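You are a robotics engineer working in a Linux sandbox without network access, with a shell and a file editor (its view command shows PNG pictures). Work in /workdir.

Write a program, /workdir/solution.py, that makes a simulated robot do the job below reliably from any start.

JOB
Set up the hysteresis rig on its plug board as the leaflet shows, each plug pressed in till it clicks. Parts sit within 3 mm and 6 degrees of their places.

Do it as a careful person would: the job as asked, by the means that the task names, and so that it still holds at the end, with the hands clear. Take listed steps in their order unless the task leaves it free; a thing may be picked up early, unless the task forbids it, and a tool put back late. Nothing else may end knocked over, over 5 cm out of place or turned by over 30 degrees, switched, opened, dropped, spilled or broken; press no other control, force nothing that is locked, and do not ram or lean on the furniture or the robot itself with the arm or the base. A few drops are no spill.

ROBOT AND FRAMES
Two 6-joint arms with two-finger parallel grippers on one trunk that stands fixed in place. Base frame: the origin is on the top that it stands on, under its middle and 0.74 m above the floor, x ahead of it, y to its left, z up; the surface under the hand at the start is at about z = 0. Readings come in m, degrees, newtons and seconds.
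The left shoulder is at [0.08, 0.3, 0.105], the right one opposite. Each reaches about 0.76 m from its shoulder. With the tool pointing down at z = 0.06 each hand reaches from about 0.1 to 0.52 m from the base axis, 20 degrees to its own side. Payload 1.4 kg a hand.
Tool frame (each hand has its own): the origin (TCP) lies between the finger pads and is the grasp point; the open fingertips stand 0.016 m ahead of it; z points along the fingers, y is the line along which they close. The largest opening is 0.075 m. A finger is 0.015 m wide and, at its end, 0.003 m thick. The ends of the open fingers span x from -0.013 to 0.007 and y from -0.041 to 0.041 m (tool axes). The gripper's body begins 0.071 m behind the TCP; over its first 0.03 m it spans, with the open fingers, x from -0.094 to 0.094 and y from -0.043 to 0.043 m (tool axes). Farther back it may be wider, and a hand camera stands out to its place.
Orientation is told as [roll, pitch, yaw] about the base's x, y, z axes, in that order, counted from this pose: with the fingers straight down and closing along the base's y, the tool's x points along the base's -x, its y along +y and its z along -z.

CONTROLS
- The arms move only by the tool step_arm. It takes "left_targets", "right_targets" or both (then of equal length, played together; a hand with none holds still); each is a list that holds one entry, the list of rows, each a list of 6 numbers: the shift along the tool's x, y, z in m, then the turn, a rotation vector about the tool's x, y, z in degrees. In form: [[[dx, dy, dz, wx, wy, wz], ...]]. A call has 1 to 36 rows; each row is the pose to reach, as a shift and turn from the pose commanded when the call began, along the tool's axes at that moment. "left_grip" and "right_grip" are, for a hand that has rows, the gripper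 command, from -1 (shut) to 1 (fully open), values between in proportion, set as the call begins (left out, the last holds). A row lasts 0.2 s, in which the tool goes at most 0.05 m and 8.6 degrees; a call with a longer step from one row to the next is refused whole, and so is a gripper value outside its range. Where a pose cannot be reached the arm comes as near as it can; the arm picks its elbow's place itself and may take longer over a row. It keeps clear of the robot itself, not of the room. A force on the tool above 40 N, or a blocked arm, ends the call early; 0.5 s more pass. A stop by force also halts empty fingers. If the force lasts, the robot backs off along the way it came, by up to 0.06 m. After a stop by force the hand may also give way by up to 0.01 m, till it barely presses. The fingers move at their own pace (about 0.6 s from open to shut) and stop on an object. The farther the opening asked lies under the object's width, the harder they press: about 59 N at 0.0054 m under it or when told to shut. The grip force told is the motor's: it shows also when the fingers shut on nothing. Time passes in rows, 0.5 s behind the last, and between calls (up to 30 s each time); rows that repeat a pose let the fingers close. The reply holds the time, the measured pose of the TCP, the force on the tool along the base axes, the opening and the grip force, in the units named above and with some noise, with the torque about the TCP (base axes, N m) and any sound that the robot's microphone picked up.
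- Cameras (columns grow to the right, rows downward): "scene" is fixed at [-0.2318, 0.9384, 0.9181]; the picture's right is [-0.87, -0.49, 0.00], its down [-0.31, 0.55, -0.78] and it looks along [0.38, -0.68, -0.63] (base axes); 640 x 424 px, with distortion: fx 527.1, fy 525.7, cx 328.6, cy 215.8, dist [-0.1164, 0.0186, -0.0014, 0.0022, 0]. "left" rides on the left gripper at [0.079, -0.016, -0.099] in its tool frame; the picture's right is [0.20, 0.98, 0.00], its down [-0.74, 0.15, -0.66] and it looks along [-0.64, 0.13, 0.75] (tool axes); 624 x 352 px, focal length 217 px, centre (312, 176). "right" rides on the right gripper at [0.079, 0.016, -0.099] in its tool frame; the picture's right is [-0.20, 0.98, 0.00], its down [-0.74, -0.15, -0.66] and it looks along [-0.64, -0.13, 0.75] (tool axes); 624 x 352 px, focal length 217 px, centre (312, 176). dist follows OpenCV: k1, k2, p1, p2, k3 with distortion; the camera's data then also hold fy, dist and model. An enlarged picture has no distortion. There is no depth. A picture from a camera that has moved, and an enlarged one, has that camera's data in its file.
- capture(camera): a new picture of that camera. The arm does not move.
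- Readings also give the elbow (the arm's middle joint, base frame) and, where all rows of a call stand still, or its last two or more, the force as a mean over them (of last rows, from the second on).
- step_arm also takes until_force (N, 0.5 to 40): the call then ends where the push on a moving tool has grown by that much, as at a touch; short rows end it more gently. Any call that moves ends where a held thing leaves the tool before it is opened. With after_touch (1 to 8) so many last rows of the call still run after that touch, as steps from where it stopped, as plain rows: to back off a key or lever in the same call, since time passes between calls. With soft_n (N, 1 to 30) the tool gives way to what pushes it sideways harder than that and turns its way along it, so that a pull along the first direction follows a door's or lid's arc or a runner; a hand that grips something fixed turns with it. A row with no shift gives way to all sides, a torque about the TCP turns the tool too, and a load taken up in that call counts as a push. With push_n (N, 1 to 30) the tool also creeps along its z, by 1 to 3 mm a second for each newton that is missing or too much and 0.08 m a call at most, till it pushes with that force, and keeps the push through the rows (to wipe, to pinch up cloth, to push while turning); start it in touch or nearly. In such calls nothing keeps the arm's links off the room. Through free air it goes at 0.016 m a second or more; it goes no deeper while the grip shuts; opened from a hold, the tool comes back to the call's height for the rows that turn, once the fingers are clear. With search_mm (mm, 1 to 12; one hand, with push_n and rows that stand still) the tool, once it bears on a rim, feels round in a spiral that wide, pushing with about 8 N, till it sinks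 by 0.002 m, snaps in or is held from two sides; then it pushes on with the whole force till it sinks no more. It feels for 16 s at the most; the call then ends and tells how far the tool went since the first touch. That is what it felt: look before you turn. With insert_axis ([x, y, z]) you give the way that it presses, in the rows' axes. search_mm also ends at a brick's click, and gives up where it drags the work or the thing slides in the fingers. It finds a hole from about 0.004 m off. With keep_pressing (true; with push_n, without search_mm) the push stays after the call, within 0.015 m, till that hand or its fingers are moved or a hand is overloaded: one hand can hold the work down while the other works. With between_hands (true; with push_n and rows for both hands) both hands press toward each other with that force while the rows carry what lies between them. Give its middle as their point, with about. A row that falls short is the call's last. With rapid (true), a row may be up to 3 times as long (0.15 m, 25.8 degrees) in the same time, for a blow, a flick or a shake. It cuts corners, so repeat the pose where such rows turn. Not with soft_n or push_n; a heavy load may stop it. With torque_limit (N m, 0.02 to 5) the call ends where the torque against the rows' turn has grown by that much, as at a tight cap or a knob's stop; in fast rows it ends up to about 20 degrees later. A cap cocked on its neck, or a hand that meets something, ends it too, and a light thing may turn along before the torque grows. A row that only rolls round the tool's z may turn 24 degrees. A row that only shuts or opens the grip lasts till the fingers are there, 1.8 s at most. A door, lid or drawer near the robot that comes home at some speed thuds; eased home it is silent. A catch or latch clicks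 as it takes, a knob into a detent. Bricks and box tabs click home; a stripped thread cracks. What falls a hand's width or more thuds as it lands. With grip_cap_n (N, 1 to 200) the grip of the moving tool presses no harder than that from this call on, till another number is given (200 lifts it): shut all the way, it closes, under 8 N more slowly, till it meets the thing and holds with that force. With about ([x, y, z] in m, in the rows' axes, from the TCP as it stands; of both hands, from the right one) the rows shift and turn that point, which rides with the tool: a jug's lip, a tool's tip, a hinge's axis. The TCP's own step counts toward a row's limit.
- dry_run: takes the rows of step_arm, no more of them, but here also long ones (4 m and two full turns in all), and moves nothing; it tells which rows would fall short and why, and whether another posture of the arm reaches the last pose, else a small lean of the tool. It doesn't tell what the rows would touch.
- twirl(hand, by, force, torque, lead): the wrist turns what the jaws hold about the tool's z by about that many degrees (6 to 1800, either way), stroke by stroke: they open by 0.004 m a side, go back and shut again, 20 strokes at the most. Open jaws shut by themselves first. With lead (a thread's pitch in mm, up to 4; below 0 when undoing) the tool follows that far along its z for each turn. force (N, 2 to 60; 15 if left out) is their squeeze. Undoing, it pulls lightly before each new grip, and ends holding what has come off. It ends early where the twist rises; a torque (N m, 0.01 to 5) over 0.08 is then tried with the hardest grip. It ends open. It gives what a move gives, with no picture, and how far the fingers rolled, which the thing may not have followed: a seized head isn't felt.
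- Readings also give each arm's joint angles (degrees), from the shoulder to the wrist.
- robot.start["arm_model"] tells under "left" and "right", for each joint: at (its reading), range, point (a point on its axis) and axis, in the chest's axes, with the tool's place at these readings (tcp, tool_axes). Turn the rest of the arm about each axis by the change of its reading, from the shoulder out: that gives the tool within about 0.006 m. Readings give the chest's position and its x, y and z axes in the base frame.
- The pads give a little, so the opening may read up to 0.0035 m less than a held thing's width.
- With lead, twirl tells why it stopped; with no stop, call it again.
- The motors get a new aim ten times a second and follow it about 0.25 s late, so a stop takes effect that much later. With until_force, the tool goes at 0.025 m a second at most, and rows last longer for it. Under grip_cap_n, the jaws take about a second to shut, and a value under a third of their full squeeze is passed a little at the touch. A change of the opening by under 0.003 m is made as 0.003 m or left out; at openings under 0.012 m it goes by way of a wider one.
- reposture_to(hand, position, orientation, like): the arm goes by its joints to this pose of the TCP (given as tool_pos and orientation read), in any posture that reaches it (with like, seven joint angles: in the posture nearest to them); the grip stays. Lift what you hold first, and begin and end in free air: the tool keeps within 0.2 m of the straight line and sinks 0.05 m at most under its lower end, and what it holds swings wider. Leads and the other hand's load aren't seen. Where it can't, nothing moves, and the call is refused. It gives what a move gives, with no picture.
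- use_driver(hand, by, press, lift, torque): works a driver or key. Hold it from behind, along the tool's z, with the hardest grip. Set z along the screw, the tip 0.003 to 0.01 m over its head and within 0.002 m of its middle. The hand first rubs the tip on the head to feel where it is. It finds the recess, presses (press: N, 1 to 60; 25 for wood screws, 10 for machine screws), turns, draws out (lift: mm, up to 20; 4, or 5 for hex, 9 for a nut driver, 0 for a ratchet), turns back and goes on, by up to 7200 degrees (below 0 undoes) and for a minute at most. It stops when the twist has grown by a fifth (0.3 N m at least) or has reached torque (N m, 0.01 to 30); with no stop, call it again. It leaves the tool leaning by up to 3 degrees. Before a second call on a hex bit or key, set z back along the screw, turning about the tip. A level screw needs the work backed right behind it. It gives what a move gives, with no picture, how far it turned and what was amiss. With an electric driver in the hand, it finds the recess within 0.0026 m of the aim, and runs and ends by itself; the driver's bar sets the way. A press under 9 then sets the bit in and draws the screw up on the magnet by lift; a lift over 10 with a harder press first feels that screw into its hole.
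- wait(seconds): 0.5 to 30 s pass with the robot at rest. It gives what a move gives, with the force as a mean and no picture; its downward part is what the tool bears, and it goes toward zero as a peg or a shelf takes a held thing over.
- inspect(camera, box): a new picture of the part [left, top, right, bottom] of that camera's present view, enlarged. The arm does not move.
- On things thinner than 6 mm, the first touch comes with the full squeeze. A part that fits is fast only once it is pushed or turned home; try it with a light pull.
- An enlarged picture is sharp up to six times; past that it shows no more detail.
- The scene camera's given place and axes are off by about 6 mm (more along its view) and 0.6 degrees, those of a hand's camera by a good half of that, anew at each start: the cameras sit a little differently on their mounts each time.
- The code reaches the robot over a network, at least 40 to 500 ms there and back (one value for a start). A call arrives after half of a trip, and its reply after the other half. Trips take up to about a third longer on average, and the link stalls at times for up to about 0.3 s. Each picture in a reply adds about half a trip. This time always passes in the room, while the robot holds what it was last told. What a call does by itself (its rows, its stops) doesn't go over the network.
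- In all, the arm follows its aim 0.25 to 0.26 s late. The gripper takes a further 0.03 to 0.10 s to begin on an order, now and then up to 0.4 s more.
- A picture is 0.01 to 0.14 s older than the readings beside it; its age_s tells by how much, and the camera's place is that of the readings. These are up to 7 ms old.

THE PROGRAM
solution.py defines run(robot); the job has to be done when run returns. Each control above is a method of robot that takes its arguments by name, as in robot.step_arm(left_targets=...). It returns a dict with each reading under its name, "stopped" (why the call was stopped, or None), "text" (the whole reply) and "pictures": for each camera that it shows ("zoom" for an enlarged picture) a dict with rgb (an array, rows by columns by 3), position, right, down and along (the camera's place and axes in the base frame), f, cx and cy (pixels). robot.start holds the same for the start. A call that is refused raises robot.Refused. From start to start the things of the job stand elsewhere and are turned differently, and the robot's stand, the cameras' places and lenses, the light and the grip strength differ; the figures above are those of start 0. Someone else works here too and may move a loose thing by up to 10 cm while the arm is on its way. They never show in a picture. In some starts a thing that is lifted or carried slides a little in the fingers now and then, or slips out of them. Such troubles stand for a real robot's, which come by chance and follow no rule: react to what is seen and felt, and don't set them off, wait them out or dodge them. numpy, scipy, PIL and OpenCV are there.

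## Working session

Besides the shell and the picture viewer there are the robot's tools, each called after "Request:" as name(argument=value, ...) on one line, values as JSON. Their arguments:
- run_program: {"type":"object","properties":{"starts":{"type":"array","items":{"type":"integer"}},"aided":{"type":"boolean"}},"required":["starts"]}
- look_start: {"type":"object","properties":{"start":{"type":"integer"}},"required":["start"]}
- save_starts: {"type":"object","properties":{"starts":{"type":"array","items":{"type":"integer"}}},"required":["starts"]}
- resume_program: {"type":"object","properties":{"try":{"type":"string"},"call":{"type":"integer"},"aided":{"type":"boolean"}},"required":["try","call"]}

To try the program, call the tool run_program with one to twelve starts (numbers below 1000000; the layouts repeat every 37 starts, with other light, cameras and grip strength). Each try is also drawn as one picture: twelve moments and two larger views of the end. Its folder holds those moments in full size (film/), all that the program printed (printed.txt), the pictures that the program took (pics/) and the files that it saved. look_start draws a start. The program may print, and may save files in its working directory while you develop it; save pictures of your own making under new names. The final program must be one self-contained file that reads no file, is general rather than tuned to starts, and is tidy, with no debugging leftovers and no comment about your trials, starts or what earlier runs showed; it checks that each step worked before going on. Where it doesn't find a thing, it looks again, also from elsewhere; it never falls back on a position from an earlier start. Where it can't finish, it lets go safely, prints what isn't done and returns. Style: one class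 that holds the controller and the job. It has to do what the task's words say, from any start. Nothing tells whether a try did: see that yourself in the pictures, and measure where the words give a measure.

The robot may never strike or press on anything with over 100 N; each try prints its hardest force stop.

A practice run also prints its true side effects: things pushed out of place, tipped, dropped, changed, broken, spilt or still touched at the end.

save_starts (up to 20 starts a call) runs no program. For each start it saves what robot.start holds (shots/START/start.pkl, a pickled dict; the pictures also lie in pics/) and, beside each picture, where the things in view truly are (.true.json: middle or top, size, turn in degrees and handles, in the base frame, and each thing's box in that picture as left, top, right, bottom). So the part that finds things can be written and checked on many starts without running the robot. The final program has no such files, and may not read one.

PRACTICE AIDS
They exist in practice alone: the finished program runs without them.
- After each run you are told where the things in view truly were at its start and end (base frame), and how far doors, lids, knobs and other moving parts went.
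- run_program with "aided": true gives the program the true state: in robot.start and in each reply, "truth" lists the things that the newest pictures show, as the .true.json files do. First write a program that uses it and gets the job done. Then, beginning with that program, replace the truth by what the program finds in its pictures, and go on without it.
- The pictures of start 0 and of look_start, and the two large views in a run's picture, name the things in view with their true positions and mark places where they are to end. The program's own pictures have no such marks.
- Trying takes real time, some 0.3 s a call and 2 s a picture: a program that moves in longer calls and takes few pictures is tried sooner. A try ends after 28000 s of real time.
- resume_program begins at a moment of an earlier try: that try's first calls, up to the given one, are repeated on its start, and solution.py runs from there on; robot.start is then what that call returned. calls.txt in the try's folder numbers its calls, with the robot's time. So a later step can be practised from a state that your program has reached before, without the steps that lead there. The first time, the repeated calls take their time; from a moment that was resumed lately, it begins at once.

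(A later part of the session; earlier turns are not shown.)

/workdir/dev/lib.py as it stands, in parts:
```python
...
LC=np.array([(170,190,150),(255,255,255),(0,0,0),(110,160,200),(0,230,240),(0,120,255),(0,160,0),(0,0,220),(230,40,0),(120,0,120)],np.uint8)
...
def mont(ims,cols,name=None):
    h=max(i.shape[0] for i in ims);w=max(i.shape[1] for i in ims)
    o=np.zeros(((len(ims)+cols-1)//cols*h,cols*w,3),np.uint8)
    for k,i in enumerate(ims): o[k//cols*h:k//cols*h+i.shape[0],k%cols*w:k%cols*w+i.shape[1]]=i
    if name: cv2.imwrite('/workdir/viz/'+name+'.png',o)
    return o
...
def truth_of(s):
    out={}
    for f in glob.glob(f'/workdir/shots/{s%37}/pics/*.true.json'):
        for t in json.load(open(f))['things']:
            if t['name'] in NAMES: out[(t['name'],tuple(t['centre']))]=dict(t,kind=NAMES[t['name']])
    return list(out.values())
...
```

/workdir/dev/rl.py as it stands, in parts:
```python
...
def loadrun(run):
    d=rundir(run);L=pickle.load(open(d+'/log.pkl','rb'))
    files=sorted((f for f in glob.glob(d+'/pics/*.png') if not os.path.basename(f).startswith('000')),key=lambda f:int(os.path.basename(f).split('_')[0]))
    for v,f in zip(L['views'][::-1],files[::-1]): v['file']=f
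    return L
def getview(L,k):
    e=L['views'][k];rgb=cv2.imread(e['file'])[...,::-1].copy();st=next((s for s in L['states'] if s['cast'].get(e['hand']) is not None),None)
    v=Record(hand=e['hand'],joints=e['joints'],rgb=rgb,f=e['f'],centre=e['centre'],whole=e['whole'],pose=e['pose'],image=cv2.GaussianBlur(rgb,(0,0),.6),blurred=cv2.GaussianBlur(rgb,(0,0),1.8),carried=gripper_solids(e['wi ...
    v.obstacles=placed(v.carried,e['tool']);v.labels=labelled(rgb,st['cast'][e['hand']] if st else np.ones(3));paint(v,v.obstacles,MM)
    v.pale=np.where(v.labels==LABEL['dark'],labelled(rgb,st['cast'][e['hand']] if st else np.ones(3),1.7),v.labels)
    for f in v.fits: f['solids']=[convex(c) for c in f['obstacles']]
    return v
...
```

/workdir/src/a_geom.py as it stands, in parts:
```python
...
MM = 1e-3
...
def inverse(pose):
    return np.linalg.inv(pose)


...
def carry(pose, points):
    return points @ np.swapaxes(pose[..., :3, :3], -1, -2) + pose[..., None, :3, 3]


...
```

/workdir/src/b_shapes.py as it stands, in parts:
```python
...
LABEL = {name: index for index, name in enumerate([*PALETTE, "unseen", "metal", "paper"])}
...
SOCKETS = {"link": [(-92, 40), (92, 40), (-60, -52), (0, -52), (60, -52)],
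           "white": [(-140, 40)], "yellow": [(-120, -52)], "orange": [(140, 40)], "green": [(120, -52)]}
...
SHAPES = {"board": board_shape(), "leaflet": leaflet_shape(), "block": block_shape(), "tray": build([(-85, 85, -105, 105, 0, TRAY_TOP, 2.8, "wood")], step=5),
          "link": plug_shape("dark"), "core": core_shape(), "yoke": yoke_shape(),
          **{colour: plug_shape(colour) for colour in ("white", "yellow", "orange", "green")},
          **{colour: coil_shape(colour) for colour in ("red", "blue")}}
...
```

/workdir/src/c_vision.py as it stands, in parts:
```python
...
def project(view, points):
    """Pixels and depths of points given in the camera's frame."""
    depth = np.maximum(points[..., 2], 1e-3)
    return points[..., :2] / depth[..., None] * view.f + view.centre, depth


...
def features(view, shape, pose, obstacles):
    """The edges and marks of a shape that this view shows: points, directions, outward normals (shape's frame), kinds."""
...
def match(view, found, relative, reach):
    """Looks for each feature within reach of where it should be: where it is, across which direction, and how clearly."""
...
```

View /workdir/viz/f.png

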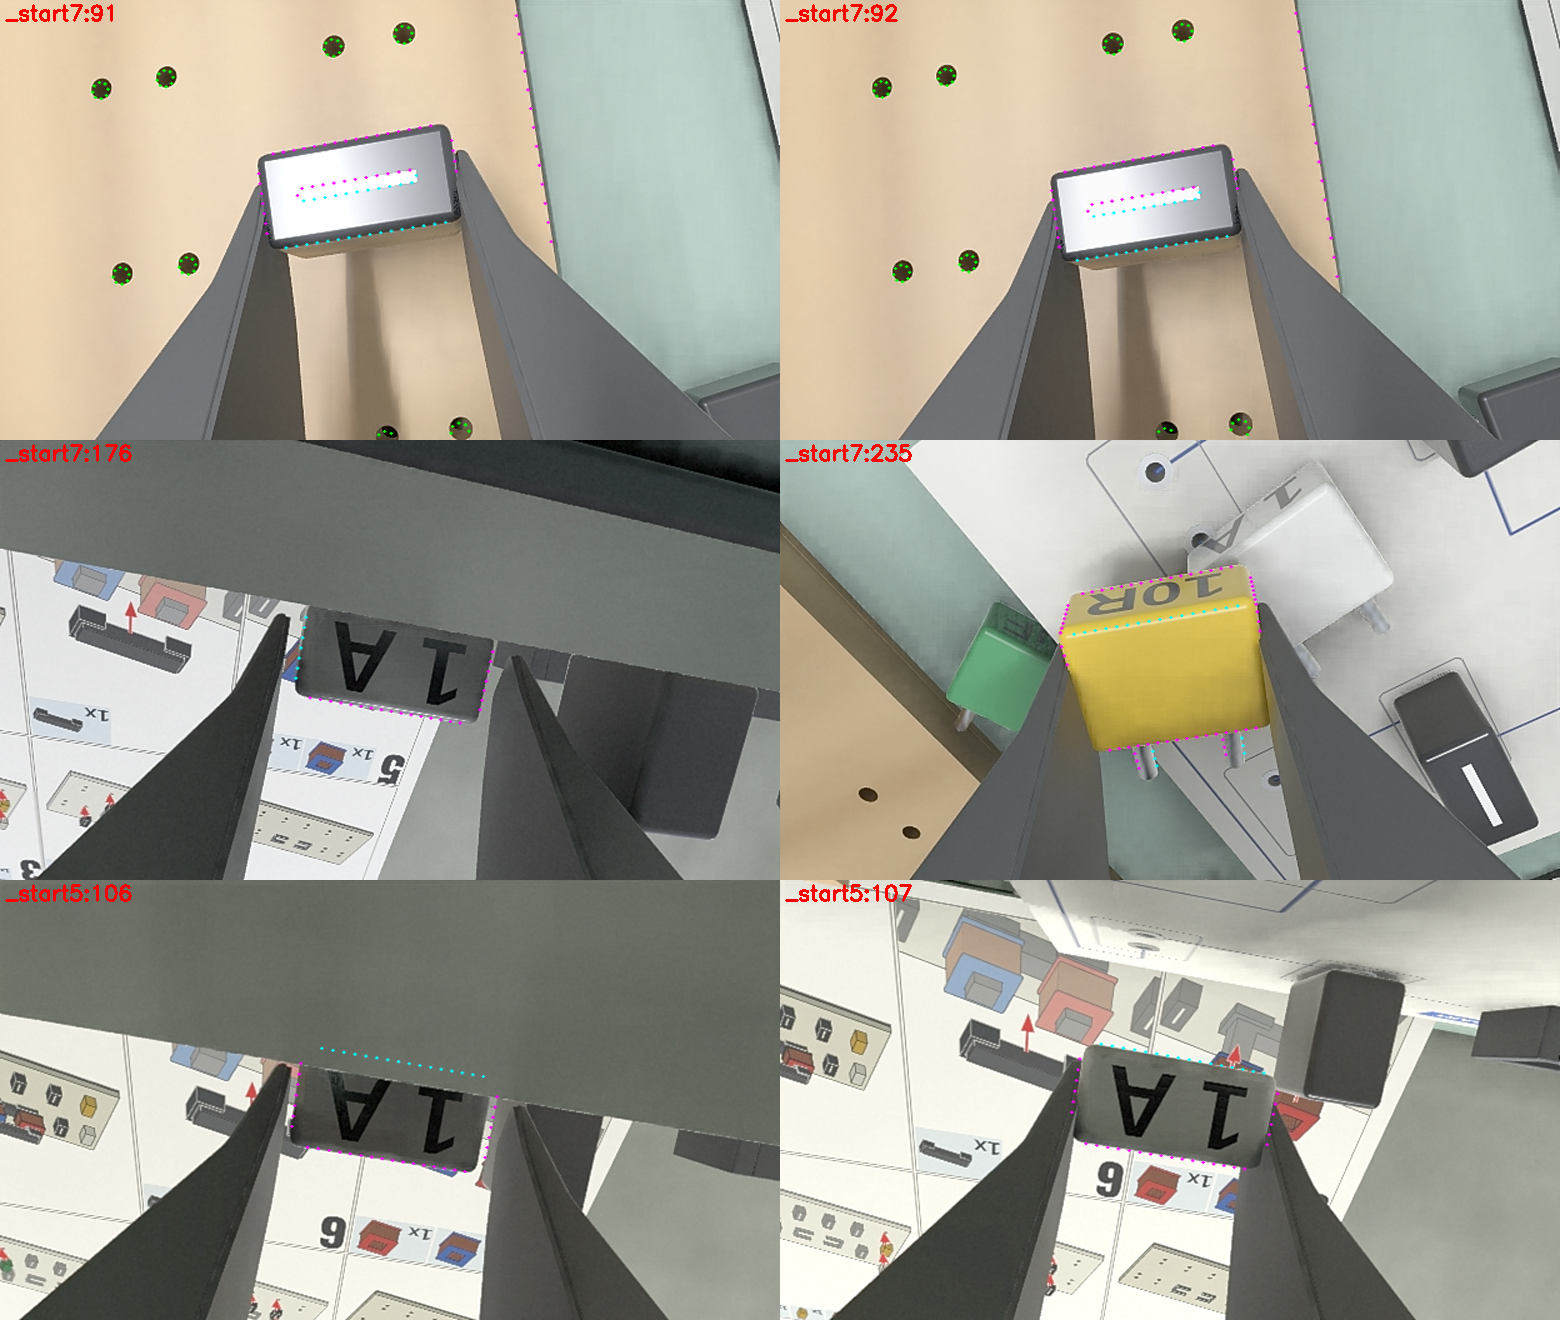

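```bash
cd /workdir && cat src/e_find.py; sed -n 1,75p src/b_shapes.py
```

```text
# ---------------------------------------------------------------- finding things

CELL = 0.004
SURE, DOUBTFUL = 0.47, 0.2
PART_COUNTS = {"core": 1, "yoke": 1, "red": 1, "blue": 1, "orange": 1, "yellow": 1, "green": 1, "white": 1, "link": 5}
LEVELS = (0.009, 0.02, 0.032, 0.044)
FLOOR_PLAN = np.moveaxis(np.mgrid[0.1:0.62:CELL, -0.66:0.66:CELL], 0, -1)
UPRIGHTS = np.array([np.eye(4), turn(1, 180), turn(1, 90), turn(1, -90), turn(0, 90), turn(0, -90)])


def tally(views, points, solids=(), paper=()):
    """How much the views see of each colour at each point; white that may be the paper behind it is kept apart."""
    counts = np.zeros((len(points), len(LABEL)), np.float32)
    for view in views:
        eye = view.pose[:3, 3]
        pixels, depth = project(view, carry(inverse(view.pose), points))
        label = labels_at(view, pixels)
        seen = np.flatnonzero((label != LABEL["unseen"]) & (depth > 0.05) & (depth < 0.7))
        seen = seen[~hidden(eye, points[seen], solids)]
        white = seen[label[seen] == LABEL["white"]]
        label[white[hidden(eye, 3 * points[white] - 2 * eye, paper, 4 * MM)]] = LABEL["paper"]
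        counts[seen, label[seen]] += np.minimum(view.f / depth[seen] / 1200, 1)
    return counts


def slab_guesses(views, name, planes, yaws):
    """The likeliest places of a flat, plain rectangle whose top lies in one of the planes, best first."""
    cell, (half_x, half_y) = 0.007, SHAPES[name].half[:2]
    grid = np.moveaxis(np.mgrid[-0.75:0.75:cell, -0.75:0.75:cell, 0:1], 0, -1)[:, :, 0]
    patch = np.moveaxis(np.mgrid[-40:41, -40:41, 0:1], 0, -1)[:, :, 0] * cell
    guesses = []
    for plane in planes:
        counts = tally(views, carry(plane, grid.reshape(-1, 3)))
        evidence = (counts[:, SHAPES[name].colours[0]] - counts[:, LABEL["table"]]) / (counts.sum(1) + 0.2)
        for yaw in yaws:
            beyond = (abs(carry(turn(2, -yaw), patch)[..., :2]) - (half_x, half_y)).max(2)
            template = np.where(beyond < 0, 1.0, -1.5 * (beyond < 0.028))
            score = cv2.filter2D(evidence.reshape(grid.shape[:2]), -1, template / (beyond < 0).sum(), borderType=cv2.BORDER_CONSTANT)
            if name == "leaflet":
                score[:, abs(grid[0, :, 1]) > 0.01] = -9
            for i, j in np.argwhere((score == cv2.dilate(score, np.ones((15, 15)))) & (score > 0.2)):
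                guesses.append((score[i, j], plane @ shift(*grid[i, j]) @ turn(2, yaw) @ shift(z=-SHAPES[name].solids[0].corners[:, 2].max())))
    kept = []
    for _, pose in sorted(guesses, key=lambda guess: -guess[0]):
        if pose[0, 3] < (0.75 if name == "leaflet" else 0.5) and all(apart(pose, other)[0] > 0.12 for other in kept):
            kept.append(pose)
    return kept


def solids_of(slabs, parts):
    return ([solid for name, pose in slabs.items() for solid in placed(SHAPES[name].solids, pose)]
            + [solid for part in parts for solid in placed(SHAPES[part.kind].solids, part.pose)])


def colour_map(views, slabs, parts):
    """For each colour, the share of the views that see it, in every cell of the table at a few heights."""
    paper = placed(SHAPES["board"].solids[:1], slabs["board"]) + placed(SHAPES["leaflet"].solids, slabs["leaflet"])
    points = np.concatenate([np.c_[FLOOR_PLAN.reshape(-1, 2), np.full(FLOOR_PLAN.size // 2, z)] for z in LEVELS])
    counts = tally(views, points, solids_of(slabs, parts), paper)
    total = counts.sum(1, keepdims=True) + 0.25
    shares = counts / total
    shares[:, LABEL["white"]] = counts[:, LABEL["white"]] / (total[:, 0] - 0.8 * counts[:, LABEL["paper"]])
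    return Record(points=points, shares=shares)


def spots(colours, kind, taken):
    """The places where the colours suggest a part of this kind, likeliest first."""
    share = colours.shares[:, SHAPES[kind].colours[0]].copy()
    likely = np.flatnonzero(share > 0.2)
    if len(likely):
        share[likely[clearance(colours.points[likely], taken) < 4 * MM]] = 0
    share = share.reshape(len(LEVELS), *FLOOR_PLAN.shape[:2])
    size = SHAPES[kind].half.max() / CELL
    plan = np.minimum(share.max(0) / 0.8, 1) ** 3
    inner, outer = cv2.GaussianBlur(plan, (0, 0), 0.55 * size), cv2.GaussianBlur(plan, (0, 0), 1.6 * size)
    score = inner - 1.3 * outer
    found = []
    for i, j in np.argwhere((score == cv2.dilate(score, np.ones((7, 7)))) & (score > 0.04)):
        column = share[:, max(i - 3, 0):i + 4, max(j - 3, 0):j + 4].sum((1, 2)) ** 4
        found.append((score[i, j], np.r_[FLOOR_PLAN[i, j], column @ LEVELS / (column.sum() + 1e-9)]))
    return [spot for _, spot in sorted(found, key=lambda entry: -entry[0])]


def best_views(views, point, solids, count):
    """The sharpest views of a point, each from another side."""
    ranked = []
    for view in views:
        pixel, depth = project(view, carry(inverse(view.pose), point[None]))
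        if (0.06 < depth[0] < 0.7 and in_picture(view, pixel, 0.012 * view.f / depth[0])[0]
                and labels_at(view, pixel)[0] != LABEL["unseen"] and not hidden(view.pose[:3, 3], point[None], solids, 0, 0.012)[0]):
            ranked.append((view.f / depth[0], view))
    chosen = []
    for _, view in sorted(ranked, key=lambda entry: -entry[0]):
        if all(np.linalg.norm(view.pose[:3, 3] - other.pose[:3, 3]) > 0.01 for other in chosen):
            chosen.append(view)
    return chosen[:count]


def ground_height(points, slabs):
    """The height of what lies under each point; the slabs' sides are taken as steep slopes."""
    height = np.zeros(points.shape[:-1])
    for name, top in (("tray", TRAY_TOP), ("block", BLOCK_TOP), ("board", BOARD_TOP)):
        inside = (SHAPES[name].half[:2] - abs(carry(inverse(slabs[name]), points)[..., :2])).min(-1)
        height = np.maximum(height, np.minimum(2 * (inside - 1.5 * MM), top * MM))
    return height


def plug_seats(slabs):
    """The poses of plugs pressed into the block's sockets and into the board's, each with the slab's name."""
    return [(name, slabs[name] @ shift(x * MM, y * MM, top * MM))
            for name, top, sockets in (("block", BLOCK_TOP, BLOCK_SOCKETS), ("board", BOARD_TOP, sum(SOCKETS.values(), [])))
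            for x, y in sockets]


def unsteadiness(shape, pose, solids):
    """By how many millimetres a loose part in this pose would float, cut into something or overhang its support."""
    points = carry(pose, shape.skin)
    gaps = np.minimum(clearance(points, solids), points[:, 2])
    touching = points[gaps < max(gaps.min(), 0) + 2.5 * MM] - carry(pose, shape.middle[None])
    overhanging = -(touching @ turn(2, np.arange(0, 360, 15))[:, :3, 0].T).max(0).min()
    return (max(abs(gaps.min()) - 1.5 * MM, 0) + max(overhanging - 2 * MM, 0)) / MM


def lookalikes(kind, pose):
    """Other poses in which the part fills much the same space."""
    middle = SHAPES[kind].middle
    turns = [turn(0, 180)] + [turn(0, 90), turn(0, -90)] * (kind in SOCKETS)
    if kind == "core":
        turns += [turn(1, 90), turn(1, -90)]
    return [pose @ shift(*middle) @ change @ shift(*-middle) for change in turns]


def recognise(views, kind, spot, slabs, solids, rng, hints=()):
    """The pose near this spot in which a part of this kind explains the pictures best, or None."""
    shape = SHAPES[kind]
    views = best_views(views, spot, solids, 6)
    if len(views) < 2:
        return None
    near = [s for s in solids if clearance(spot[None], [s])[0] < 0.05 or kind not in SOCKETS]
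    own = np.isin(np.arange(len(LABEL)), [shape.colours[0], LABEL["unseen"]])
    distances = []
    for view in views:
        size = 2 * round(0.002 * view.f / np.linalg.norm(view.pose[:3, 3] - spot)) + 1
        inside = cv2.morphologyEx(own[view.labels].astype(np.uint8), cv2.MORPH_CLOSE, np.ones((size, size), np.uint8))
        distances.append(np.pad(cv2.distanceTransform(1 - inside, cv2.DIST_L2, 3)[1:-1, 1:-1], 1))

    def mismatch(poses):
        """How badly the part would match the patch of its colour in the pictures: about 0 at best."""
        inner, outer, costs = carry(poses, shape.inner), carry(poses, shape.outer), []
        for view, distance in zip(views, distances):
            beyond = []
            for points in (inner, outer):
                pixels, depth = project(view, carry(inverse(view.pose), points))
                beyond.append(np.clip((sample(distance, pixels) - 1) * depth / view.f / (3 * MM), 0, 1))
            out = beyond[0] > 0.25
            beyond[0][out] = np.where(hidden(view.pose[:3, 3], inner[out], near), 0.25, beyond[0][out])
            costs.append(beyond[0].mean(1) + 0.6 * np.maximum(0.55 - beyond[1].mean(1), -0.05))
        return np.mean(np.sort(costs, axis=0)[:max(2, len(views) - 1)], axis=0)

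    def scattered(poses, millimetres, yaw, tilt):
        """The poses shaken by about so much, and set down on the ground."""
        change = turn(2, rng.normal(0, yaw, len(poses)))
        for axis in (0, 1):
            change = change @ turn(axis, rng.normal(0, tilt, len(poses)) * (rng.random(len(poses)) < 0.5))
        middles = carry(poses, shape.middle[None])[:, 0]
        poses = change @ poses
        poses[:, :3, 3] += middles + rng.normal(0, millimetres * MM, middles.shape) - carry(poses, shape.middle[None])[:, 0]
        points = carry(poses, shape.outline)
        poses[:, 2, 3] += (ground_height(points, slabs) - points[..., 2]).max(1)
        return poses

    def distinct(poses, count):
        kept, outlines = [], []
        for pose in poses[np.argsort(mismatch(poses))[:400]]:
            outline = carry(pose, shape.outline)
            if len(kept) < count and all(np.linalg.norm(outline[::4, None] - other, axis=2).min(1).max() > 9 * MM for other in outlines):
                kept.append(pose)
                outlines.append(outline)
        return np.array(kept)

    def tried(pose):
        found = fit(views, shape, pose, stiffness(3, 6), (4, 2.5, 1.5, 1), solids, stiffness(0.5, 0.3))
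        misfit = mismatch(found.pose[None])[0] + min(unsteadiness(shape, found.pose, solids) / 25, 0.3)
        found.kind, found.on, found.merit = kind, None, found.score - misfit
        found.evidence = (found.merit - 0.15) * found.count ** 0.5
        return found

    count = 2400
    tilts = rng.normal(0, np.where(np.arange(count) % 2, 3, 35))
    starts = (shift(*spot) @ turn(2, rng.uniform(0, 360, count)) @ turn(0, tilts) @ turn(2, 90 * rng.integers(0, 2, count))
              @ UPRIGHTS[rng.integers(0, 6, count)] @ shift(*-shape.middle))
    spread = 4 if kind in SOCKETS else 9
    poses = distinct(scattered(starts, spread, 0, 0), 12)
    for size, count in ((1, 8), (0.5, 5)):
        poses = distinct(np.r_[poses, scattered(np.repeat(poses, 60, 0), size * spread * 0.6, size * 12, size * 12)], count)
    best = max(map(tried, [*poses, *hints]), key=lambda trial: trial.evidence)
    others = [best.pose] + lookalikes(kind, best.pose) if best.merit > 0 else []
    return max([best, *map(tried, others)], key=lambda trial: trial.evidence)


def seated_plug(views, name, seat, solids):
    """The plug that the pictures show in this socket, or None."""
    inside = carry(seat, np.mgrid[-4:5:8, -12:13:6, 16:25:8].reshape(3, -1).T * MM)
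    counts = tally(views, inside, solids).sum(0)
    kind = max(SOCKETS, key=lambda kind: counts[SHAPES[kind].colours[0]])
    if counts[SHAPES[kind].colours[0]] < 0.3 * counts.sum():
        return None
    found = fit(best_views(views, inside.mean(0), solids, 6), SHAPES[kind], seat, stiffness(0.4, 0.7), (3, 2, 1), solids, stiffness(0.7, 0.3))
    found.kind, found.on, found.merit = kind, name, found.score + 0.1
    return found if found.score > 0.42 else None


def find_parts(views, colours, slabs, known, former, rng):
    """The parts that the pictures show besides the known ones; they are sought first where they formerly were."""
    def solids(things):
        return solids_of(slabs, known + things)

    def lacking(kind):
        return wanted[kind] - sum(thing.kind == kind and thing.merit > SURE for thing in found)

    wanted = {kind: count - sum(thing.kind == kind for thing in known) for kind, count in PART_COUNTS.items()}
    found = []
    for name, seat in plug_seats(slabs):
        if all(apart(seat, thing.pose)[0] > 0.02 for thing in known):
            plug = seated_plug(views, name, seat, solids(found))
            if plug and lacking(plug.kind) > 0:
                found.append(plug)
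    for old in former:
        if lacking(old.kind) > 0 and all(np.linalg.norm(middle_of(old) - middle_of(other)) > 0.017 for other in known + found):
            thing = recognise(views, old.kind, middle_of(old), slabs, solids(found), rng, [old.pose])
            if thing and thing.merit > SURE:
                found.append(thing)
    for attempt, kind in itertools.product(range(3), PART_COUNTS):
        if lacking(kind) <= 0:
            continue
        doubtful = [thing for thing in found if thing.kind == kind and thing.merit <= SURE]
        found = [thing for thing in found if thing.kind != kind or thing.merit > SURE]
        for spot in spots(colours, kind, solids(found))[:lacking(kind) + 3 + attempt]:
            thing = recognise(views, kind, spot, slabs, solids(found), rng) if lacking(kind) > 0 else None
            if thing and thing.merit > DOUBTFUL:
                (found if thing.merit > SURE else doubtful).append(thing)
        for thing in sorted(doubtful, key=lambda thing: -thing.merit):
            room = sum(other.kind == kind for other in found) < wanted[kind]
            if room and all(np.linalg.norm(middle_of(thing) - middle_of(other)) > 0.017 for other in found):
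                found.append(thing)
    return found


def middle_of(thing):
    return carry(thing.pose, SHAPES[thing.kind].middle[None])[0]


def settled(kind, pose, slabs):
    """The pose set level on the ground if it nearly is; a coil counts as upright whichever end is up."""
    shape = SHAPES[kind]
    if kind in COILS and pose[2, 2] < -0.7:
        pose = pose @ turn(0, 180)
    axis = abs(pose[2, :3]).argmax()
    lean = np.cross(pose[2, :3], np.eye(3)[axis] * np.sign(pose[2, axis]))
    level = pose @ shift(*shape.middle) @ pose_of(np.r_[0, 0, 0, -unit(lean) * np.arcsin(np.linalg.norm(lean))]) @ shift(*-shape.middle)
    points = carry(level, shape.outline)
    lowest = points[points[:, 2] < points[:, 2].min() + 2 * MM]
    ground = ground_height(lowest, slabs)
    rise = np.median(ground) - points[:, 2].min()
    if np.linalg.norm(lean) > 0.14 or abs(rise) > 4 * MM or (abs(ground - np.median(ground)) > MM).mean() > 0.2:
        return pose
    return shift(z=rise) @ level


# ---------------------------------------------------------------- shapes

TABLE_COLOUR = np.array([0.86, 1.0, 0.945])
# Tones are redness, yellowness and brightness, once the camera's colour cast is taken out.
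PALETTE = {"table": [(-0.14, -0.02, 0.78), (-0.14, -0.02, 0.55), (-0.15, 0, 0.36)],
           "white": [(0, 0.01, 1), (0, 0, 0.75), (0.01, 0.02, 0.56), (0.07, 0.13, 0.55)],
           "dark": [(-0.01, -0.03, 0.15), (-0.03, -0.06, 0.38), (0.1, 0.2, 0.16), (-0.09, 0, 0.2), (0.04, 0.08, 0.27)],
           "wood": [(0.12, 0.26, 0.92), (0.17, 0.36, 0.85), (0.17, 0.36, 0.6), (0.16, 0.33, 0.4)],
           "yellow": [(0.1, 0.6, 0.85), (0.14, 0.9, 0.8), (0.2, 1.3, 0.6), (0.12, 0.8, 0.45), (0.22, 1.1, 0.45)],
           "orange": [(0.45, 0.55, 0.9), (0.58, 0.8, 0.85), (0.67, 1, 0.6), (0.56, 0.75, 0.5), (0.38, 0.53, 0.5), (0.42, 0.5, 0.25)],
           "green": [(-0.4, 0.05, 0.7), (-0.65, 0.1, 0.5), (-0.45, 0.27, 0.3), (-0.4, 0.1, 0.35)],
           "red": [(0.6, 0.28, 0.85), (0.85, 0.47, 0.75), (1, 0.6, 0.55), (0.72, 0.42, 0.4)],
           "blue": [(-0.22, -0.45, 0.8), (-0.4, -0.75, 0.75), (-0.3, -0.6, 0.35)]}
LABEL = {name: index for index, name in enumerate([*PALETTE, "unseen", "metal", "paper"])}
CORNERS = np.array(list(itertools.product((-1, 1), repeat=3)), float)
OUTLINE, CREASE, DARK_INSIDE, DARK_LINE = range(4)


def convex(points):
    """A convex solid as its corners and outward planes."""
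    points = np.array(points, float)
    return Record(corners=points, planes=np.unique(ConvexHull(points).equations.round(6), axis=0))


def placed(solids, pose):
    back = inverse(pose)
    return [Record(corners=carry(pose, s.corners), planes=s.planes @ back) for s in solids]


def clearance(points, solids):
    """How far each point lies outside of the nearest solid (a lower bound, negative inside)."""
    result = np.full(points.shape[:-1], 1.0)
    low, high = points.reshape(-1, 3).min(0) - 0.03, points.reshape(-1, 3).max(0) + 0.03
    for solid in solids:
        a, b = solid.corners.min(0), solid.corners.max(0)
        if (a > high).any() or (b < low).any():
            continue
        near = ((points > a - 0.03) & (points < b + 0.03)).all(-1)
        result[near] = np.minimum(result[near], (points[near] @ solid.planes[:, :3].T + solid.planes[:, 3]).max(-1))
    return result


def hidden(eye, points, solids, margin=0.0, short=0.0):
    """Which points cannot be seen from the eye; the solids grow by margin and the sight lines stop short."""
    result = np.zeros(len(points), bool)
    rays = points - eye
    length = np.linalg.norm(rays, axis=1)
    rays = rays / length[:, None]
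    for solid in solids:
        middle = solid.corners.mean(0)
        radius = np.linalg.norm(solid.corners - middle, axis=1).max() + 2 * max(margin, 0)
        along = rays @ (middle - eye)
        near = np.flatnonzero(((middle - eye) @ (middle - eye) - along ** 2 < radius ** 2)
                              & (along - radius < length) & ~result)
        if len(near):
            height = solid.planes[:, :3] @ eye + solid.planes[:, 3] - margin
            slope = rays[near] @ solid.planes[:, :3].T + 1e-12
            enter = np.where(slope < 0, -height / slope, 0.004).max(1)
            leave = np.where(slope > 0, -height / slope, 9).min(1)
            result[near] = enter < np.minimum(leave, length[near] - short)
    return result


def stroke(path, kind, step=4.0):
    """Marks along a printed line or colour border; the dark side of a border is on the left."""
    marks = []
    for a, b in zip(np.array(path[:-1], float), np.array(path[1:], float)):
        count = max(1, round(np.linalg.norm(b - a) / step))
        marks += [np.r_[(a + (b - a) * (i + 0.5) / count) * MM, unit(b - a), kind] for i in range(count)]
    return marks


def dot(x, y, z, radius):
    return [np.r_[np.array([x + radius * np.cos(a), y + radius * np.sin(a), z]) * MM, -np.sin(a), np.cos(a), 0, DARK_INSIDE]
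            for a in np.arange(8) * np.pi / 4]
```

```bash
cd /workdir && cat dev/rl.py dev/lib.py; grep -h " parts " runs/035_start7/trace.txt runs/035_start5/trace.txt | cut -c1-420; awk '$1>=160 && $1<=168' runs/035_start4/trace.txt | cut -c1-200
```

```text
# run-log helpers: load(run) -> log with views (rgb, pose, fits)
exec(open('/workdir/dev/lib.py').read())
def rundir(run): return sorted(glob.glob(f'/workdir/runs/{run}*'))[0] if not os.path.isdir(f'/workdir/runs/{run}') else f'/workdir/runs/{run}'
def loadrun(run):
    d=rundir(run);L=pickle.load(open(d+'/log.pkl','rb'))
    files=sorted((f for f in glob.glob(d+'/pics/*.png') if not os.path.basename(f).startswith('000')),key=lambda f:int(os.path.basename(f).split('_')[0]))
    for v,f in zip(L['views'][::-1],files[::-1]): v['file']=f
    return L
def getview(L,k):
    e=L['views'][k];rgb=cv2.imread(e['file'])[...,::-1].copy();st=next((s for s in L['states'] if s['cast'].get(e['hand']) is not None),None)
    v=Record(hand=e['hand'],joints=e['joints'],rgb=rgb,f=e['f'],centre=e['centre'],whole=e['whole'],pose=e['pose'],image=cv2.GaussianBlur(rgb,(0,0),.6),blurred=cv2.GaussianBlur(rgb,(0,0),1.8),carried=gripper_solids(e['width']),tool=e['tool'],fits=e['fits'],width=e['width'])
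    v.obstacles=placed(v.carried,e['tool']);v.labels=labelled(rgb,st['cast'][e['hand']] if st else np.ones(3));paint(v,v.obstacles,MM)
    v.pale=np.where(v.labels==LABEL['dark'],labelled(rgb,st['cast'][e['hand']] if st else np.ones(3),1.7),v.labels)
    for f in v.fits: f['solids']=[convex(c) for c in f['obstacles']]
    return v
def overlay(v,S=2,gamma=.7):
    im=cv2.resize((255*(v.rgb[...,::-1]/255.)**gamma).astype('u1'),None,fx=S,fy=S,interpolation=cv2.INTER_CUBIC)
    for fi in v.fits:
        f=features(v,SHAPES[fi['kind']],fi['pose'],fi['solids']+v.obstacles);px,_=project(v,carry(inverse(v.pose)@fi['pose'],f.point))
        for p,k in zip(px,f.kind): cv2.circle(im,tuple(np.round(((p+.5)*S-.5)*16).astype(int)),16,[(255,0,255),(255,255,0),(0,255,0),(0,0,255)][int(k)],-1,cv2.LINE_AA,4)
    return im
import sys,pickle,glob,time,os,json
for f in sorted(glob.glob('/workdir/src/[a-z]_*.py')): exec(compile(open(f).read(),f,'exec'))
np.set_printoptions(suppress=True,linewidth=170,precision=2)
def campose(p):
    u,_,v=np.linalg.svd(np.c_[p['right'],p['down'],p['along']]);T=shift(*p['position']);T[:3,:3]=u@v;return T
def mkview(p,pose=None,obst=(),cast=np.ones(3)):
    im=p['rgb']
    return Record(image=cv2.GaussianBlur(im,(0,0),.6),blurred=cv2.GaussianBlur(im,(0,0),1.8),f=p['f'],centre=np.array([p['cx'],p['cy']])-.5,pose=campose(p) if pose is None else pose,obstacles=list(obst),labels=labelled(im,cast))
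LC=np.array([(170,190,150),(255,255,255),(0,0,0),(110,160,200),(0,230,240),(0,120,255),(0,160,0),(0,0,220),(230,40,0),(120,0,120)],np.uint8)
def dd(A,B): return np.r_[(B[:3,3]-A[:3,3])*1000,Rotation.from_matrix(B[:3,:3]@A[:3,:3].T).as_rotvec()/DEG]
def draw(v,items,S=2,gamma=1,obst=(),pose=None):
    im=cv2.resize((255*(v.image[...,::-1]/255.)**gamma).astype('u1'),None,fx=S,fy=S,interpolation=cv2.INTER_CUBIC)
    for sh,T in items:
        f=features(v,sh,T,list(obst)+v.obstacles);px,_=project(v,carry(inverse(v.pose)@T,f.point))
        for p,k in zip(px,f.kind): cv2.circle(im,tuple(np.round(((p+.5)*S-.5)*16).astype(int)),16,[(255,0,255),(255,255,0),(0,255,0),(0,0,255)][int(k)],-1,cv2.LINE_AA,4)
    return im
def mont(ims,cols,name=None):
    h=max(i.shape[0] for i in ims);w=max(i.shape[1] for i in ims)
    o=np.zeros(((len(ims)+cols-1)//cols*h,cols*w,3),np.uint8)
    for k,i in enumerate(ims): o[k//cols*h:k//cols*h+i.shape[0],k%cols*w:k%cols*w+i.shape[1]]=i
    if name: cv2.imwrite('/workdir/viz/'+name+'.png',o)
    return o
def tune(make,p,groups,rounds=2,steps=(-1.5,-1,-.6,-.3,0,.3,.6,1,1.5),tol=.35,prior=None,slack=None,only=None):
    """groups: list of [views,pose,obst]"""
    p=dict(p)
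    def score(sh,refit):
        tot=0;n=0
        for g in groups:
            T=g[1]
            if refit: T=g[1]=fit(g[0],sh,T,stiffness(20,10) if prior is None else prior,(2,1,.7),g[2],slack).pose
            for v in g[0]:
                f=features(v,sh,T,g[2]+v.obstacles)
                if len(f.point)<6: continue
                rel=inverse(v.pose)@T
                if slack is not None:
                    key=id(v),id(g)
                    if refit: cache[key]=fit([v],sh,T,slack,(1.5,1,.7),g[2]).pose
                    rel=inverse(v.pose)@cache.get(key,T)
                m=match(v,f,rel,1.2*MM);px,d=project(v,carry(rel,m.point));e=((m.pixel-px)*m.across).sum(1)*d/v.f/MM
                tot+=(m.clear*np.exp(-.5*(e/tol)**2)).sum();n+=len(e)
        return tot/n
    cache={}
    for r in range(rounds):
        score(make(**p),True)
        for k in (only or p):
            sc=[score(make(**{**p,k:p[k]+d}),False) if p[k]+d>=0 else 0 for d in steps];p[k]=round(p[k]+steps[int(np.argmax(sc))],2)
        print(p,round(max(sc),3))
    return p
def reading(r,h):
    T=shift(*r[h+'_tool_pos']);T[:3,:3]=Rotation.from_euler('xyz',r[h+'_orientation'],degrees=True).as_matrix()@DOWN[:3,:3];return T
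NAMES={'plug board':'board','plug block':'block','coil board':'tray','ferrite core':'core','ferrite yoke':'yoke','red coil':'red','blue coil':'blue','fuse plug':'white','yellow resistor plug':'yellow','orange resistor plug':'orange','capacitor plug':'green','link plug':'link','hysteresis rig leaflet':'leaflet'}
def truth_of(s):
    out={}
    for f in glob.glob(f'/workdir/shots/{s%37}/pics/*.true.json'):
        for t in json.load(open(f))['things']:
            if t['name'] in NAMES: out[(t['name'],tuple(t['centre']))]=dict(t,kind=NAMES[t['name']])
    return list(out.values())
STARTS=[0,1,2,3,4,9,10,13,15,18]
82 parts link^:0.74[ 409 -304   34] link^:0.85[ 277 -301   34] link^:0.78[ 345 -251   34] yoke:0.73[257 341  19] red:0.74[367 291  28] blue:0.65[351 360  28] orange:0.75[ 463 -151    9] yellow:0.73[ 407 -136    9] green:0.69[ 334 -135    9] white:0.52[ 266 -381    9] link:0.73[ 189 -219    9] link:0.78[ 492 -322    9] core:0.77[350 410  43]
442 parts link^:0.85[407 144  40] link^:0.74[314 114  40] link^:0.78[314  54  40] link:0.73[   0    0 1014] yoke:0.71[257 341  19] red:0.75[367 291  28] blue:0.64[351 360  28] orange:0.75[ 463 -151    9] yellow:0.70[ 406 -137    9] green:0.70[ 334 -135    9] white:0.50[ 265 -382    9] link:0.78[ 492 -323    9] core:0.75[350 409  43]
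734 parts link^:0.85[407 144  40] link^:0.73[404 -40  40] link^:0.74[314 114  40] link^:0.78[314  54  40] link^:0.78[313  -6  40] yoke:0.72[257 341  19] red:0.71[367 291  28] blue:0.64[351 360  28] orange:0.76[ 463 -151    9] yellow:0.73[ 406 -137    9] green:0.71[ 334 -135    9] core:0.76[350 410  43] white:0.63[ 615 -383   20]
866 parts link^:0.85[407 145  40] link^:0.73[405 -39  40] link^:0.74[314 114  40] link^:0.78[314  54  40] link^:0.78[313  -6  40] yellow:0.73[   0    0 1014] yoke:0.72[257 341  19] red:0.73[367 291  28] blue:0.64[351 360  28] orange:0.77[ 463 -151    9] green:0.70[ 334 -135    9] core:0.75[350 410  43] white:0.61[ 621 -382   16]
75 parts white^:0.78[ 351 -345   34] link^:0.71[ 418 -294   34] link^:0.80[ 352 -293   34] yellow^:0.89[ 286 -292   34] orange^:0.93[ 419 -242   34] core:0.71[432 335  43] yoke:0.72[264 321  21] red:0.64[427 248  28] blue:0.64[353 334  28] green:0.83[ 246 -184    9] link:0.77[ 302 -420    9] link:0.66[ 228 -261    9] link:0.83[ 197 -373    9]
541 parts link^:0.80[402 106  40] link^:0.83[407 -78  40] link^:0.71[311  72  40] link^:0.77[313  12  40] link^:0.66[314 -48  40] white:0.78[   0    0 1014] yellow^:0.88[ 286 -293   34] orange^:0.93[ 419 -242   34] core:0.72[432 335  43] yoke:0.71[264 321  22] red:0.64[427 248  28] blue:0.61[354 335  28] green:0.82[ 246 -184    9]
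639 parts link^:0.80[402 106  40] link^:0.83[407 -78  40] link^:0.71[311  72  40] link^:0.77[313  12  40] link^:0.66[314 -48  40] white:0.78[   0    0 1014] yellow^:0.90[ 286 -292   34] orange^:0.94[ 419 -242   34] core:0.73[432 335  43] yoke:0.69[264 322  21] red:0.66[427 249  28] blue:0.60[353 335  28] green:0.82[ 246 -184    9]
752 parts link^:0.80[402 106  40] link^:0.83[407 -78  40] link^:0.71[311  72  40] link^:0.77[313  12  40] link^:0.66[314 -48  40] yellow^:0.87[ 286 -292   34] orange^:0.94[ 419 -242   34] core:0.69[432 335  43] yoke:0.71[264 322  21] red:0.65[427 248  28] blue:0.61[353 335  28] green:0.83[ 246 -184    9]
798 parts link^:0.80[402 106  40] link^:0.83[407 -78  40] link^:0.71[311  72  40] link^:0.77[313  12  40] link^:0.66[314 -48  40] yellow^:0.87[ 286 -292   34] orange^:0.94[ 419 -242   34] core:0.69[432 335  43] yoke:0.71[264 322  21] red:0.65[427 248  28] blue:0.61[353 335  28] green:0.83[ 246 -184    9]
829 parts link^:0.80[402 106  40] link^:0.83[407 -78  40] link^:0.71[311  72  40] link^:0.77[313  12  40] link^:0.66[314 -48  40] yellow^:0.87[ 286 -292   34] orange^:0.94[ 419 -242   34] core:0.69[432 335  43] yoke:0.71[264 322  21] red:0.65[427 248  28] blue:0.61[353 335  28] green:0.83[ 246 -184    9]
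160   move l 5  [ 0.9  0.  -2.1  0.2  0.3  0.4] F [ 0.9 -0.2 -1.7] w50.2  
160 placed link on=board goal=True clicked=True miss=[-0.  0.  0.  0.  0.  0.]
160 SNAP 104 transfer
160 pick link hand=right cost=2.35 tool=[ 427 -339   44] z[-0.  -0.2 -1. ] x[ 0.1  1.  -0.2] width=0.036 gap=0.007 on=None
164   move l 13  [ 0.8  2.1 -0.1 -0.1 -0.6  0.1] F [2.2 1.  1.3] w19.1  
167   move r 11  [ 1.   0.  -0.3  0.4  0.   0.3] F [-4.4  0.2 -2.4] w50.4  
167   pict 63 r [ 0.9  0.3 -0.4  0.3  0.   0.2]
167  fit 63  link 0.14 n82 c0.21 [ 1.7 -2.4  1.   1.7  1.1  4.5]
167 TROUBLE the link plug is not where it was
167 SNAP 107 survey
```

Request:
look_start(start=8)

```text
time: 0.0
left_tool_pos: [0.3984, 0.2971, 0.1324]
left_orientation: [-0.3, -0.2, 0.3]
left_force: [-0.6, 0.3, -0.2]
left_ft_torque: [-0.02, -0.02, -0.01]
left_grip_width: 0.0751
left_grip_force: 0.0
left_joint angles: [0.3, 24.9, 0.0, 72.5, 82.5, 89.7, 0.5]
left_elbow: [0.1909, 0.2991, 0.3451]
right_tool_pos: [0.3972, -0.2978, 0.1315]
right_orientation: [0.2, 0.1, -0.2]
right_force: [0.0, -0.3, -1.2]
right_ft_torque: [0.02, -0.01, -0.01]
right_grip_width: 0.0751
right_grip_force: 0.1
right_joint angles: [0.2, 24.8, 0.0, 72.8, 82.5, 89.8, 0.4]
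right_elbow: [0.1908, -0.3, 0.3449]
chest position: [-0.0, 0.0002, 0.105]
chest axes: [[1.0, 0.0, 0.0], [0.0, 1.0, 0.0], [0.0, 0.0, 1.0]]
pictures: runs/036_start8/pics/000_scene.png, runs/036_start8/pics/000_right.png, runs/036_start8/pics/000_left.png
```

```bash
cd /workdir && export OMP_NUM_THREADS=1 && cat dev/lab.py; python - <<'E'
exec(open('/workdir/dev/rl.py').read())
for s in range(25):
    T=truth_of(s); lf=[t for t in T if t['kind']=='leaflet']; b=[t for t in T if t['kind']=='board'][0]; bl=[t for t in T if t['kind']=='block']
    pl=[t for t in T if t['kind'] in SOCKETS and abs(t['centre'][2]-.027)>.0015]
    print(s,'leaf',lf and np.round(lf[0]['centre'][:2],2),'board',np.round(b['centre'][:2],2),round(b.get('turn',b.get('yaw',0))),'blk',bl and np.round(bl[0]['centre'][1],2),' '.join(f"{t['kind'][0]}({t['centre'][0]*1000:.0f},{t['centre'][1]*1000:.0f},{t['centre'][2]*1000:.0f})" for t in pl))
E
```

```text
exec(open('/workdir/dev/rl.py').read())
# lab.py RUN:k ...: overlay beside colour labels
ims=[]
for a in sys.argv[1:]:
    r,k=a.split(':');v=getview(loadrun(r),int(k));im=overlay(v,1,1);cv2.putText(im,a,(5,20),0,.6,(0,0,255),2);ims+=[im,LC[np.minimum(v.labels,9)]]
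mont(ims,2,'f')
0 leaf [] board [0.31 0.04] 169 blk -0.24 o(371,-100,9) l(204,-293,9) l(462,-366,9)
1 leaf [] board [ 0.38 -0.09] -86 blk -0.39 o(352,-284,9) g(420,-282,9) l(264,-517,9) l(502,-325,9)
2 leaf [] board [0.29 0.06] -92 blk -0.24 w(292,-353,9) g(413,-344,9) l(185,-336,9) l(221,-126,9)
3 leaf [] board [ 0.36 -0.07] -94 blk -0.34 o(479,-430,9) l(433,-458,9) l(495,-335,9)
4 leaf [] board [0.38 0.05] -89 blk -0.24 w(322,-369,21) y(202,-271,9) o(433,-137,13) l(287,-139,16)
5 leaf [] board [0.36 0.02] -88 blk -0.29 g(245,-188,9) l(230,-253,9) l(207,-369,9) l(303,-411,9)
6 leaf [] board [0.38 0.05] -90 blk -0.22 y(235,-153,9) o(484,-235,9) g(209,-185,9) l(416,-363,9)
7 leaf [] board [0.37 0.06] -89 blk -0.24 w(284,-367,9) y(415,-131,9) o(464,-136,9) g(345,-131,9) l(205,-212,9) l(498,-308,9)
8 leaf [] board [0.32 0.05] -6 blk -0.24 w(491,-296,9) l(481,-241,9) l(413,-344,9)
9 leaf [] board [0.38 0.15] -90 blk -0.14 w(312,-260,9) y(227,-204,9) o(267,-36,13) l(480,-88,9) l(421,-268,9)
10 leaf [] board [ 0.32 -0.  ] 94 blk -0.29 g(427,-185,11) l(271,-398,9) l(478,-255,9)
11 leaf [] board [0.38 0.05] -90 blk -0.24 w(206,-170,9) o(494,-225,9) l(411,-361,9) l(437,-135,9) l(481,-313,9)
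12 leaf [] board [0.36 0.06] -90 blk -0.25 y(461,-363,9) o(480,-182,9) g(322,-141,9) l(219,-339,9) l(381,-138,9)
13 leaf [ 0.57 -0.27] board [ 0.32 -0.05] -90 blk -0.34 y(257,-475,9) g(428,-251,9) l(282,-237,13)
14 leaf [] board [0.27 0.03] -6 blk -0.29 w(275,-415,9) y(409,-168,9) g(384,-420,9) l(155,-349,9) l(225,-165,9)
15 leaf [] board [0.32 0.  ] -90 blk -0.29 y(313,-420,9) o(248,-398,9) g(254,-187,13) l(441,-305,9) l(437,-235,9)
16 leaf [ 0.53 -0.18] board [ 0.29 -0.  ] -93 blk -0.29 y(129,-205,9) g(255,-417,9)
17 leaf [ 0.57 -0.27] board [ 0.27 -0.05] -133 blk -0.34 l(447,-330,9) l(418,-461,9)
18 leaf [] board [0.39 0.05] -90 blk -0.24 w(315,-139,15) g(400,-138,15) l(212,-296,9) l(491,-154,9)
19 leaf [ 0.56 -0.22] board [0.26 0.03] -23 blk -0.24 w(382,-356,9) y(281,-363,9) o(439,-254,9) l(320,-119,9) l(157,-263,9) l(179,-171,9)
20 leaf [] board [ 0.32 -0.06] 166 blk -0.33 l(227,-431,9) l(327,-475,9)
21 leaf [] board [0.28 0.11] -91 blk -0.19 y(128,-174,9) l(317,-323,9) l(164,-86,9)
22 leaf [] board [0.33 0.11] -89 blk -0.19 o(200,-84,9) g(363,-77,9) l(255,-81,9) l(366,-315,9) l(250,-313,9)
23 leaf [] board [0.26 0.01] 162 blk -0.3 w(172,-386,9) y(310,-176,9) g(379,-185,9) l(443,-360,9) l(213,-185,9)
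24 leaf [ 0.56 -0.22] board [ 0.27 -0.02] 3 blk -0.34 w(149,-327,9) l(419,-468,9)
```

View /workdir/runs/036_start8/pics/000_scene.png

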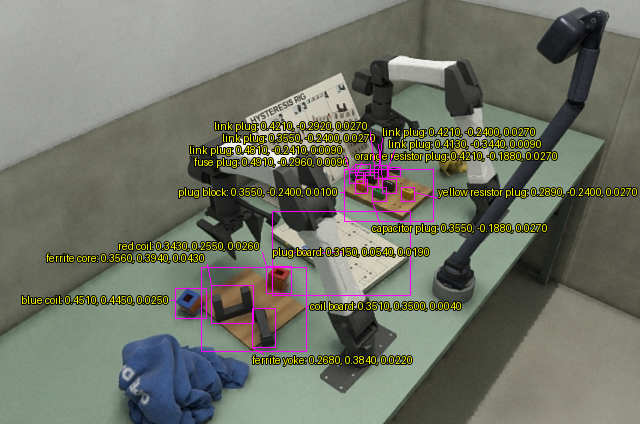

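```bash
cd /workdir; ls runs/016_start8 runs/016_start8/pics | head -20; ls runs/016_start8/pics | wc -l
```

```text
runs/016_start8:
calls.txt
film
film.png
log.pkl
pics
printed.txt
solution.py
trace.txt

runs/016_start8/pics:
000_left.json
000_left.png
000_right.json
000_right.png
000_scene.json
000_scene.png
005_zoom.json
005_zoom.png
006_zoom.json
184
```

```bash
cd /workdir && export OMP_NUM_THREADS=1 && cat > dev/at.py <<'E'
exec(open('/workdir/dev/rl.py').read())
# at.py RUN first last x y z(mm) [size]: crops of the views round a point, beside labels
L=loadrun(sys.argv[1]);p=np.array(list(map(float,sys.argv[4:7])))*MM;size=float(sys.argv[7]) if len(sys.argv)>7 else .06;out=[]
for k in range(int(sys.argv[2]),min(int(sys.argv[3]),len(L['views']))):
    e=L['views'][k];px,d=project(Record(**e),carry(inverse(e['pose']),p[None]))
    if d[0]>.05 and (px>5).all() and (px<(619,347)).all(): out.append((e['f']/d[0],k,px[0]))
ims=[]
for s,k,px in sorted(out,reverse=True)[:12]:
    v=getview(L,k);z=260/(2*size*s);M=np.array([[z,0,130-z*px[0]],[0,z,130-z*px[1]]])
    im=cv2.warpAffine(v.rgb[...,::-1],M,(260,260),flags=cv2.INTER_CUBIC);cv2.putText(im,str(k),(5,20),0,.6,(0,0,255),2);cv2.circle(im,(130,130),2,(0,0,255),-1)
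    ims+=[im,cv2.warpAffine(LC[np.minimum(v.labels,9)],M,(260,260),flags=cv2.INTER_NEAREST)]
mont(ims,6,'f')
E
grep -n "SNAP 394" -A3 runs/035_start7/trace.txt | cut -c1-100; python dev/at.py 035_start7 177 231 615 -383 20; python - <<'E'
exec(open('/workdir/dev/rl.py').read())
L=loadrun('035_start7');v=getview(L,92);print(np.bincount(v.labels.ravel()),LABEL);print(v.rgb[100,100],v.rgb[50,200],L['states'][0]['cast'],L['states'][0]['slabs']['leaflet'])
f=v.fits[1];F=features(v,SHAPES['block'],f['pose'],f['solids']+v.obstacles);m=match(v,F,inverse(v.pose)@f['pose'],MM);print(np.c_[F.kind,m.clear].T)
E
```

```text
517:651 SNAP 394 survey
518-656   move l 20  [ 1.6  0.1 -2.2  0.3 -0.1  0.3] F [2.2 1.1 0.8] w19.2  
519-658   move l 7  [-2.5 -0.7 -2.3  0.1  0.2  0.3] F [-1.5 -1.1 -2.3] w19.2  
520-658   pict 177 l [-2.2 -0.6 -1.2  0.1  0.2  0.2]
[ 51869  11027   6240 107408      0    906      0      0      0  42198] {'table': 0, 'white': 1, 'dark': 2, 'wood': 3, 'yellow': 4, 'orange': 5, 'green': 6, 'red': 7, 'blue': 8, 'unseen': 9, 'metal': 10, 'paper': 11}
[207 177 142] [223 195 157] {'left': array([0.99, 1.  , 1.02]), 'right': array([1., 1., 1.])} [[ 0.02  0.5  -0.87  0.59]
 [-1.    0.01 -0.02 -0.18]
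 [-0.    0.87  0.5   0.14]
 [ 0.    0.    0.    1.  ]]
[[0.   0.   0.   0.   0.   0.   0.   0.   0.   0.   0.   0.   0.   0.   0.   2.   2.   2.   2.   2.   2.   2.   2.   2.   2.   2.   2.   2.   2.   2.   2.   2.   2.
  2.   2.   2.   2.   2.   2.   2.   2.   2.   2.   2.   2.   2.   2.   2.   2.   2.   2.   2.   2.   2.   2.   2.   2.   2.   2.   2.   2.   2.   2.   2.   2.   2.
  2.   2.   2.   2.   2.   2.  ]
 [0.4  1.   1.   1.   1.   1.   1.   1.   1.   1.   1.   1.   1.   1.   1.   0.   0.1  1.   0.1  0.1  0.1  0.   0.1  0.   0.   1.   1.   1.   1.   1.   1.   0.   0.
  1.   1.   1.   1.   1.   1.   0.   0.31 1.   1.   1.   1.   1.   1.   1.   0.05 1.   1.   1.   1.   1.   1.   1.   0.17 1.   1.   1.   1.   1.   1.   1.   1.   1.
  1.   1.   1.   1.   1.   1.  ]]
```

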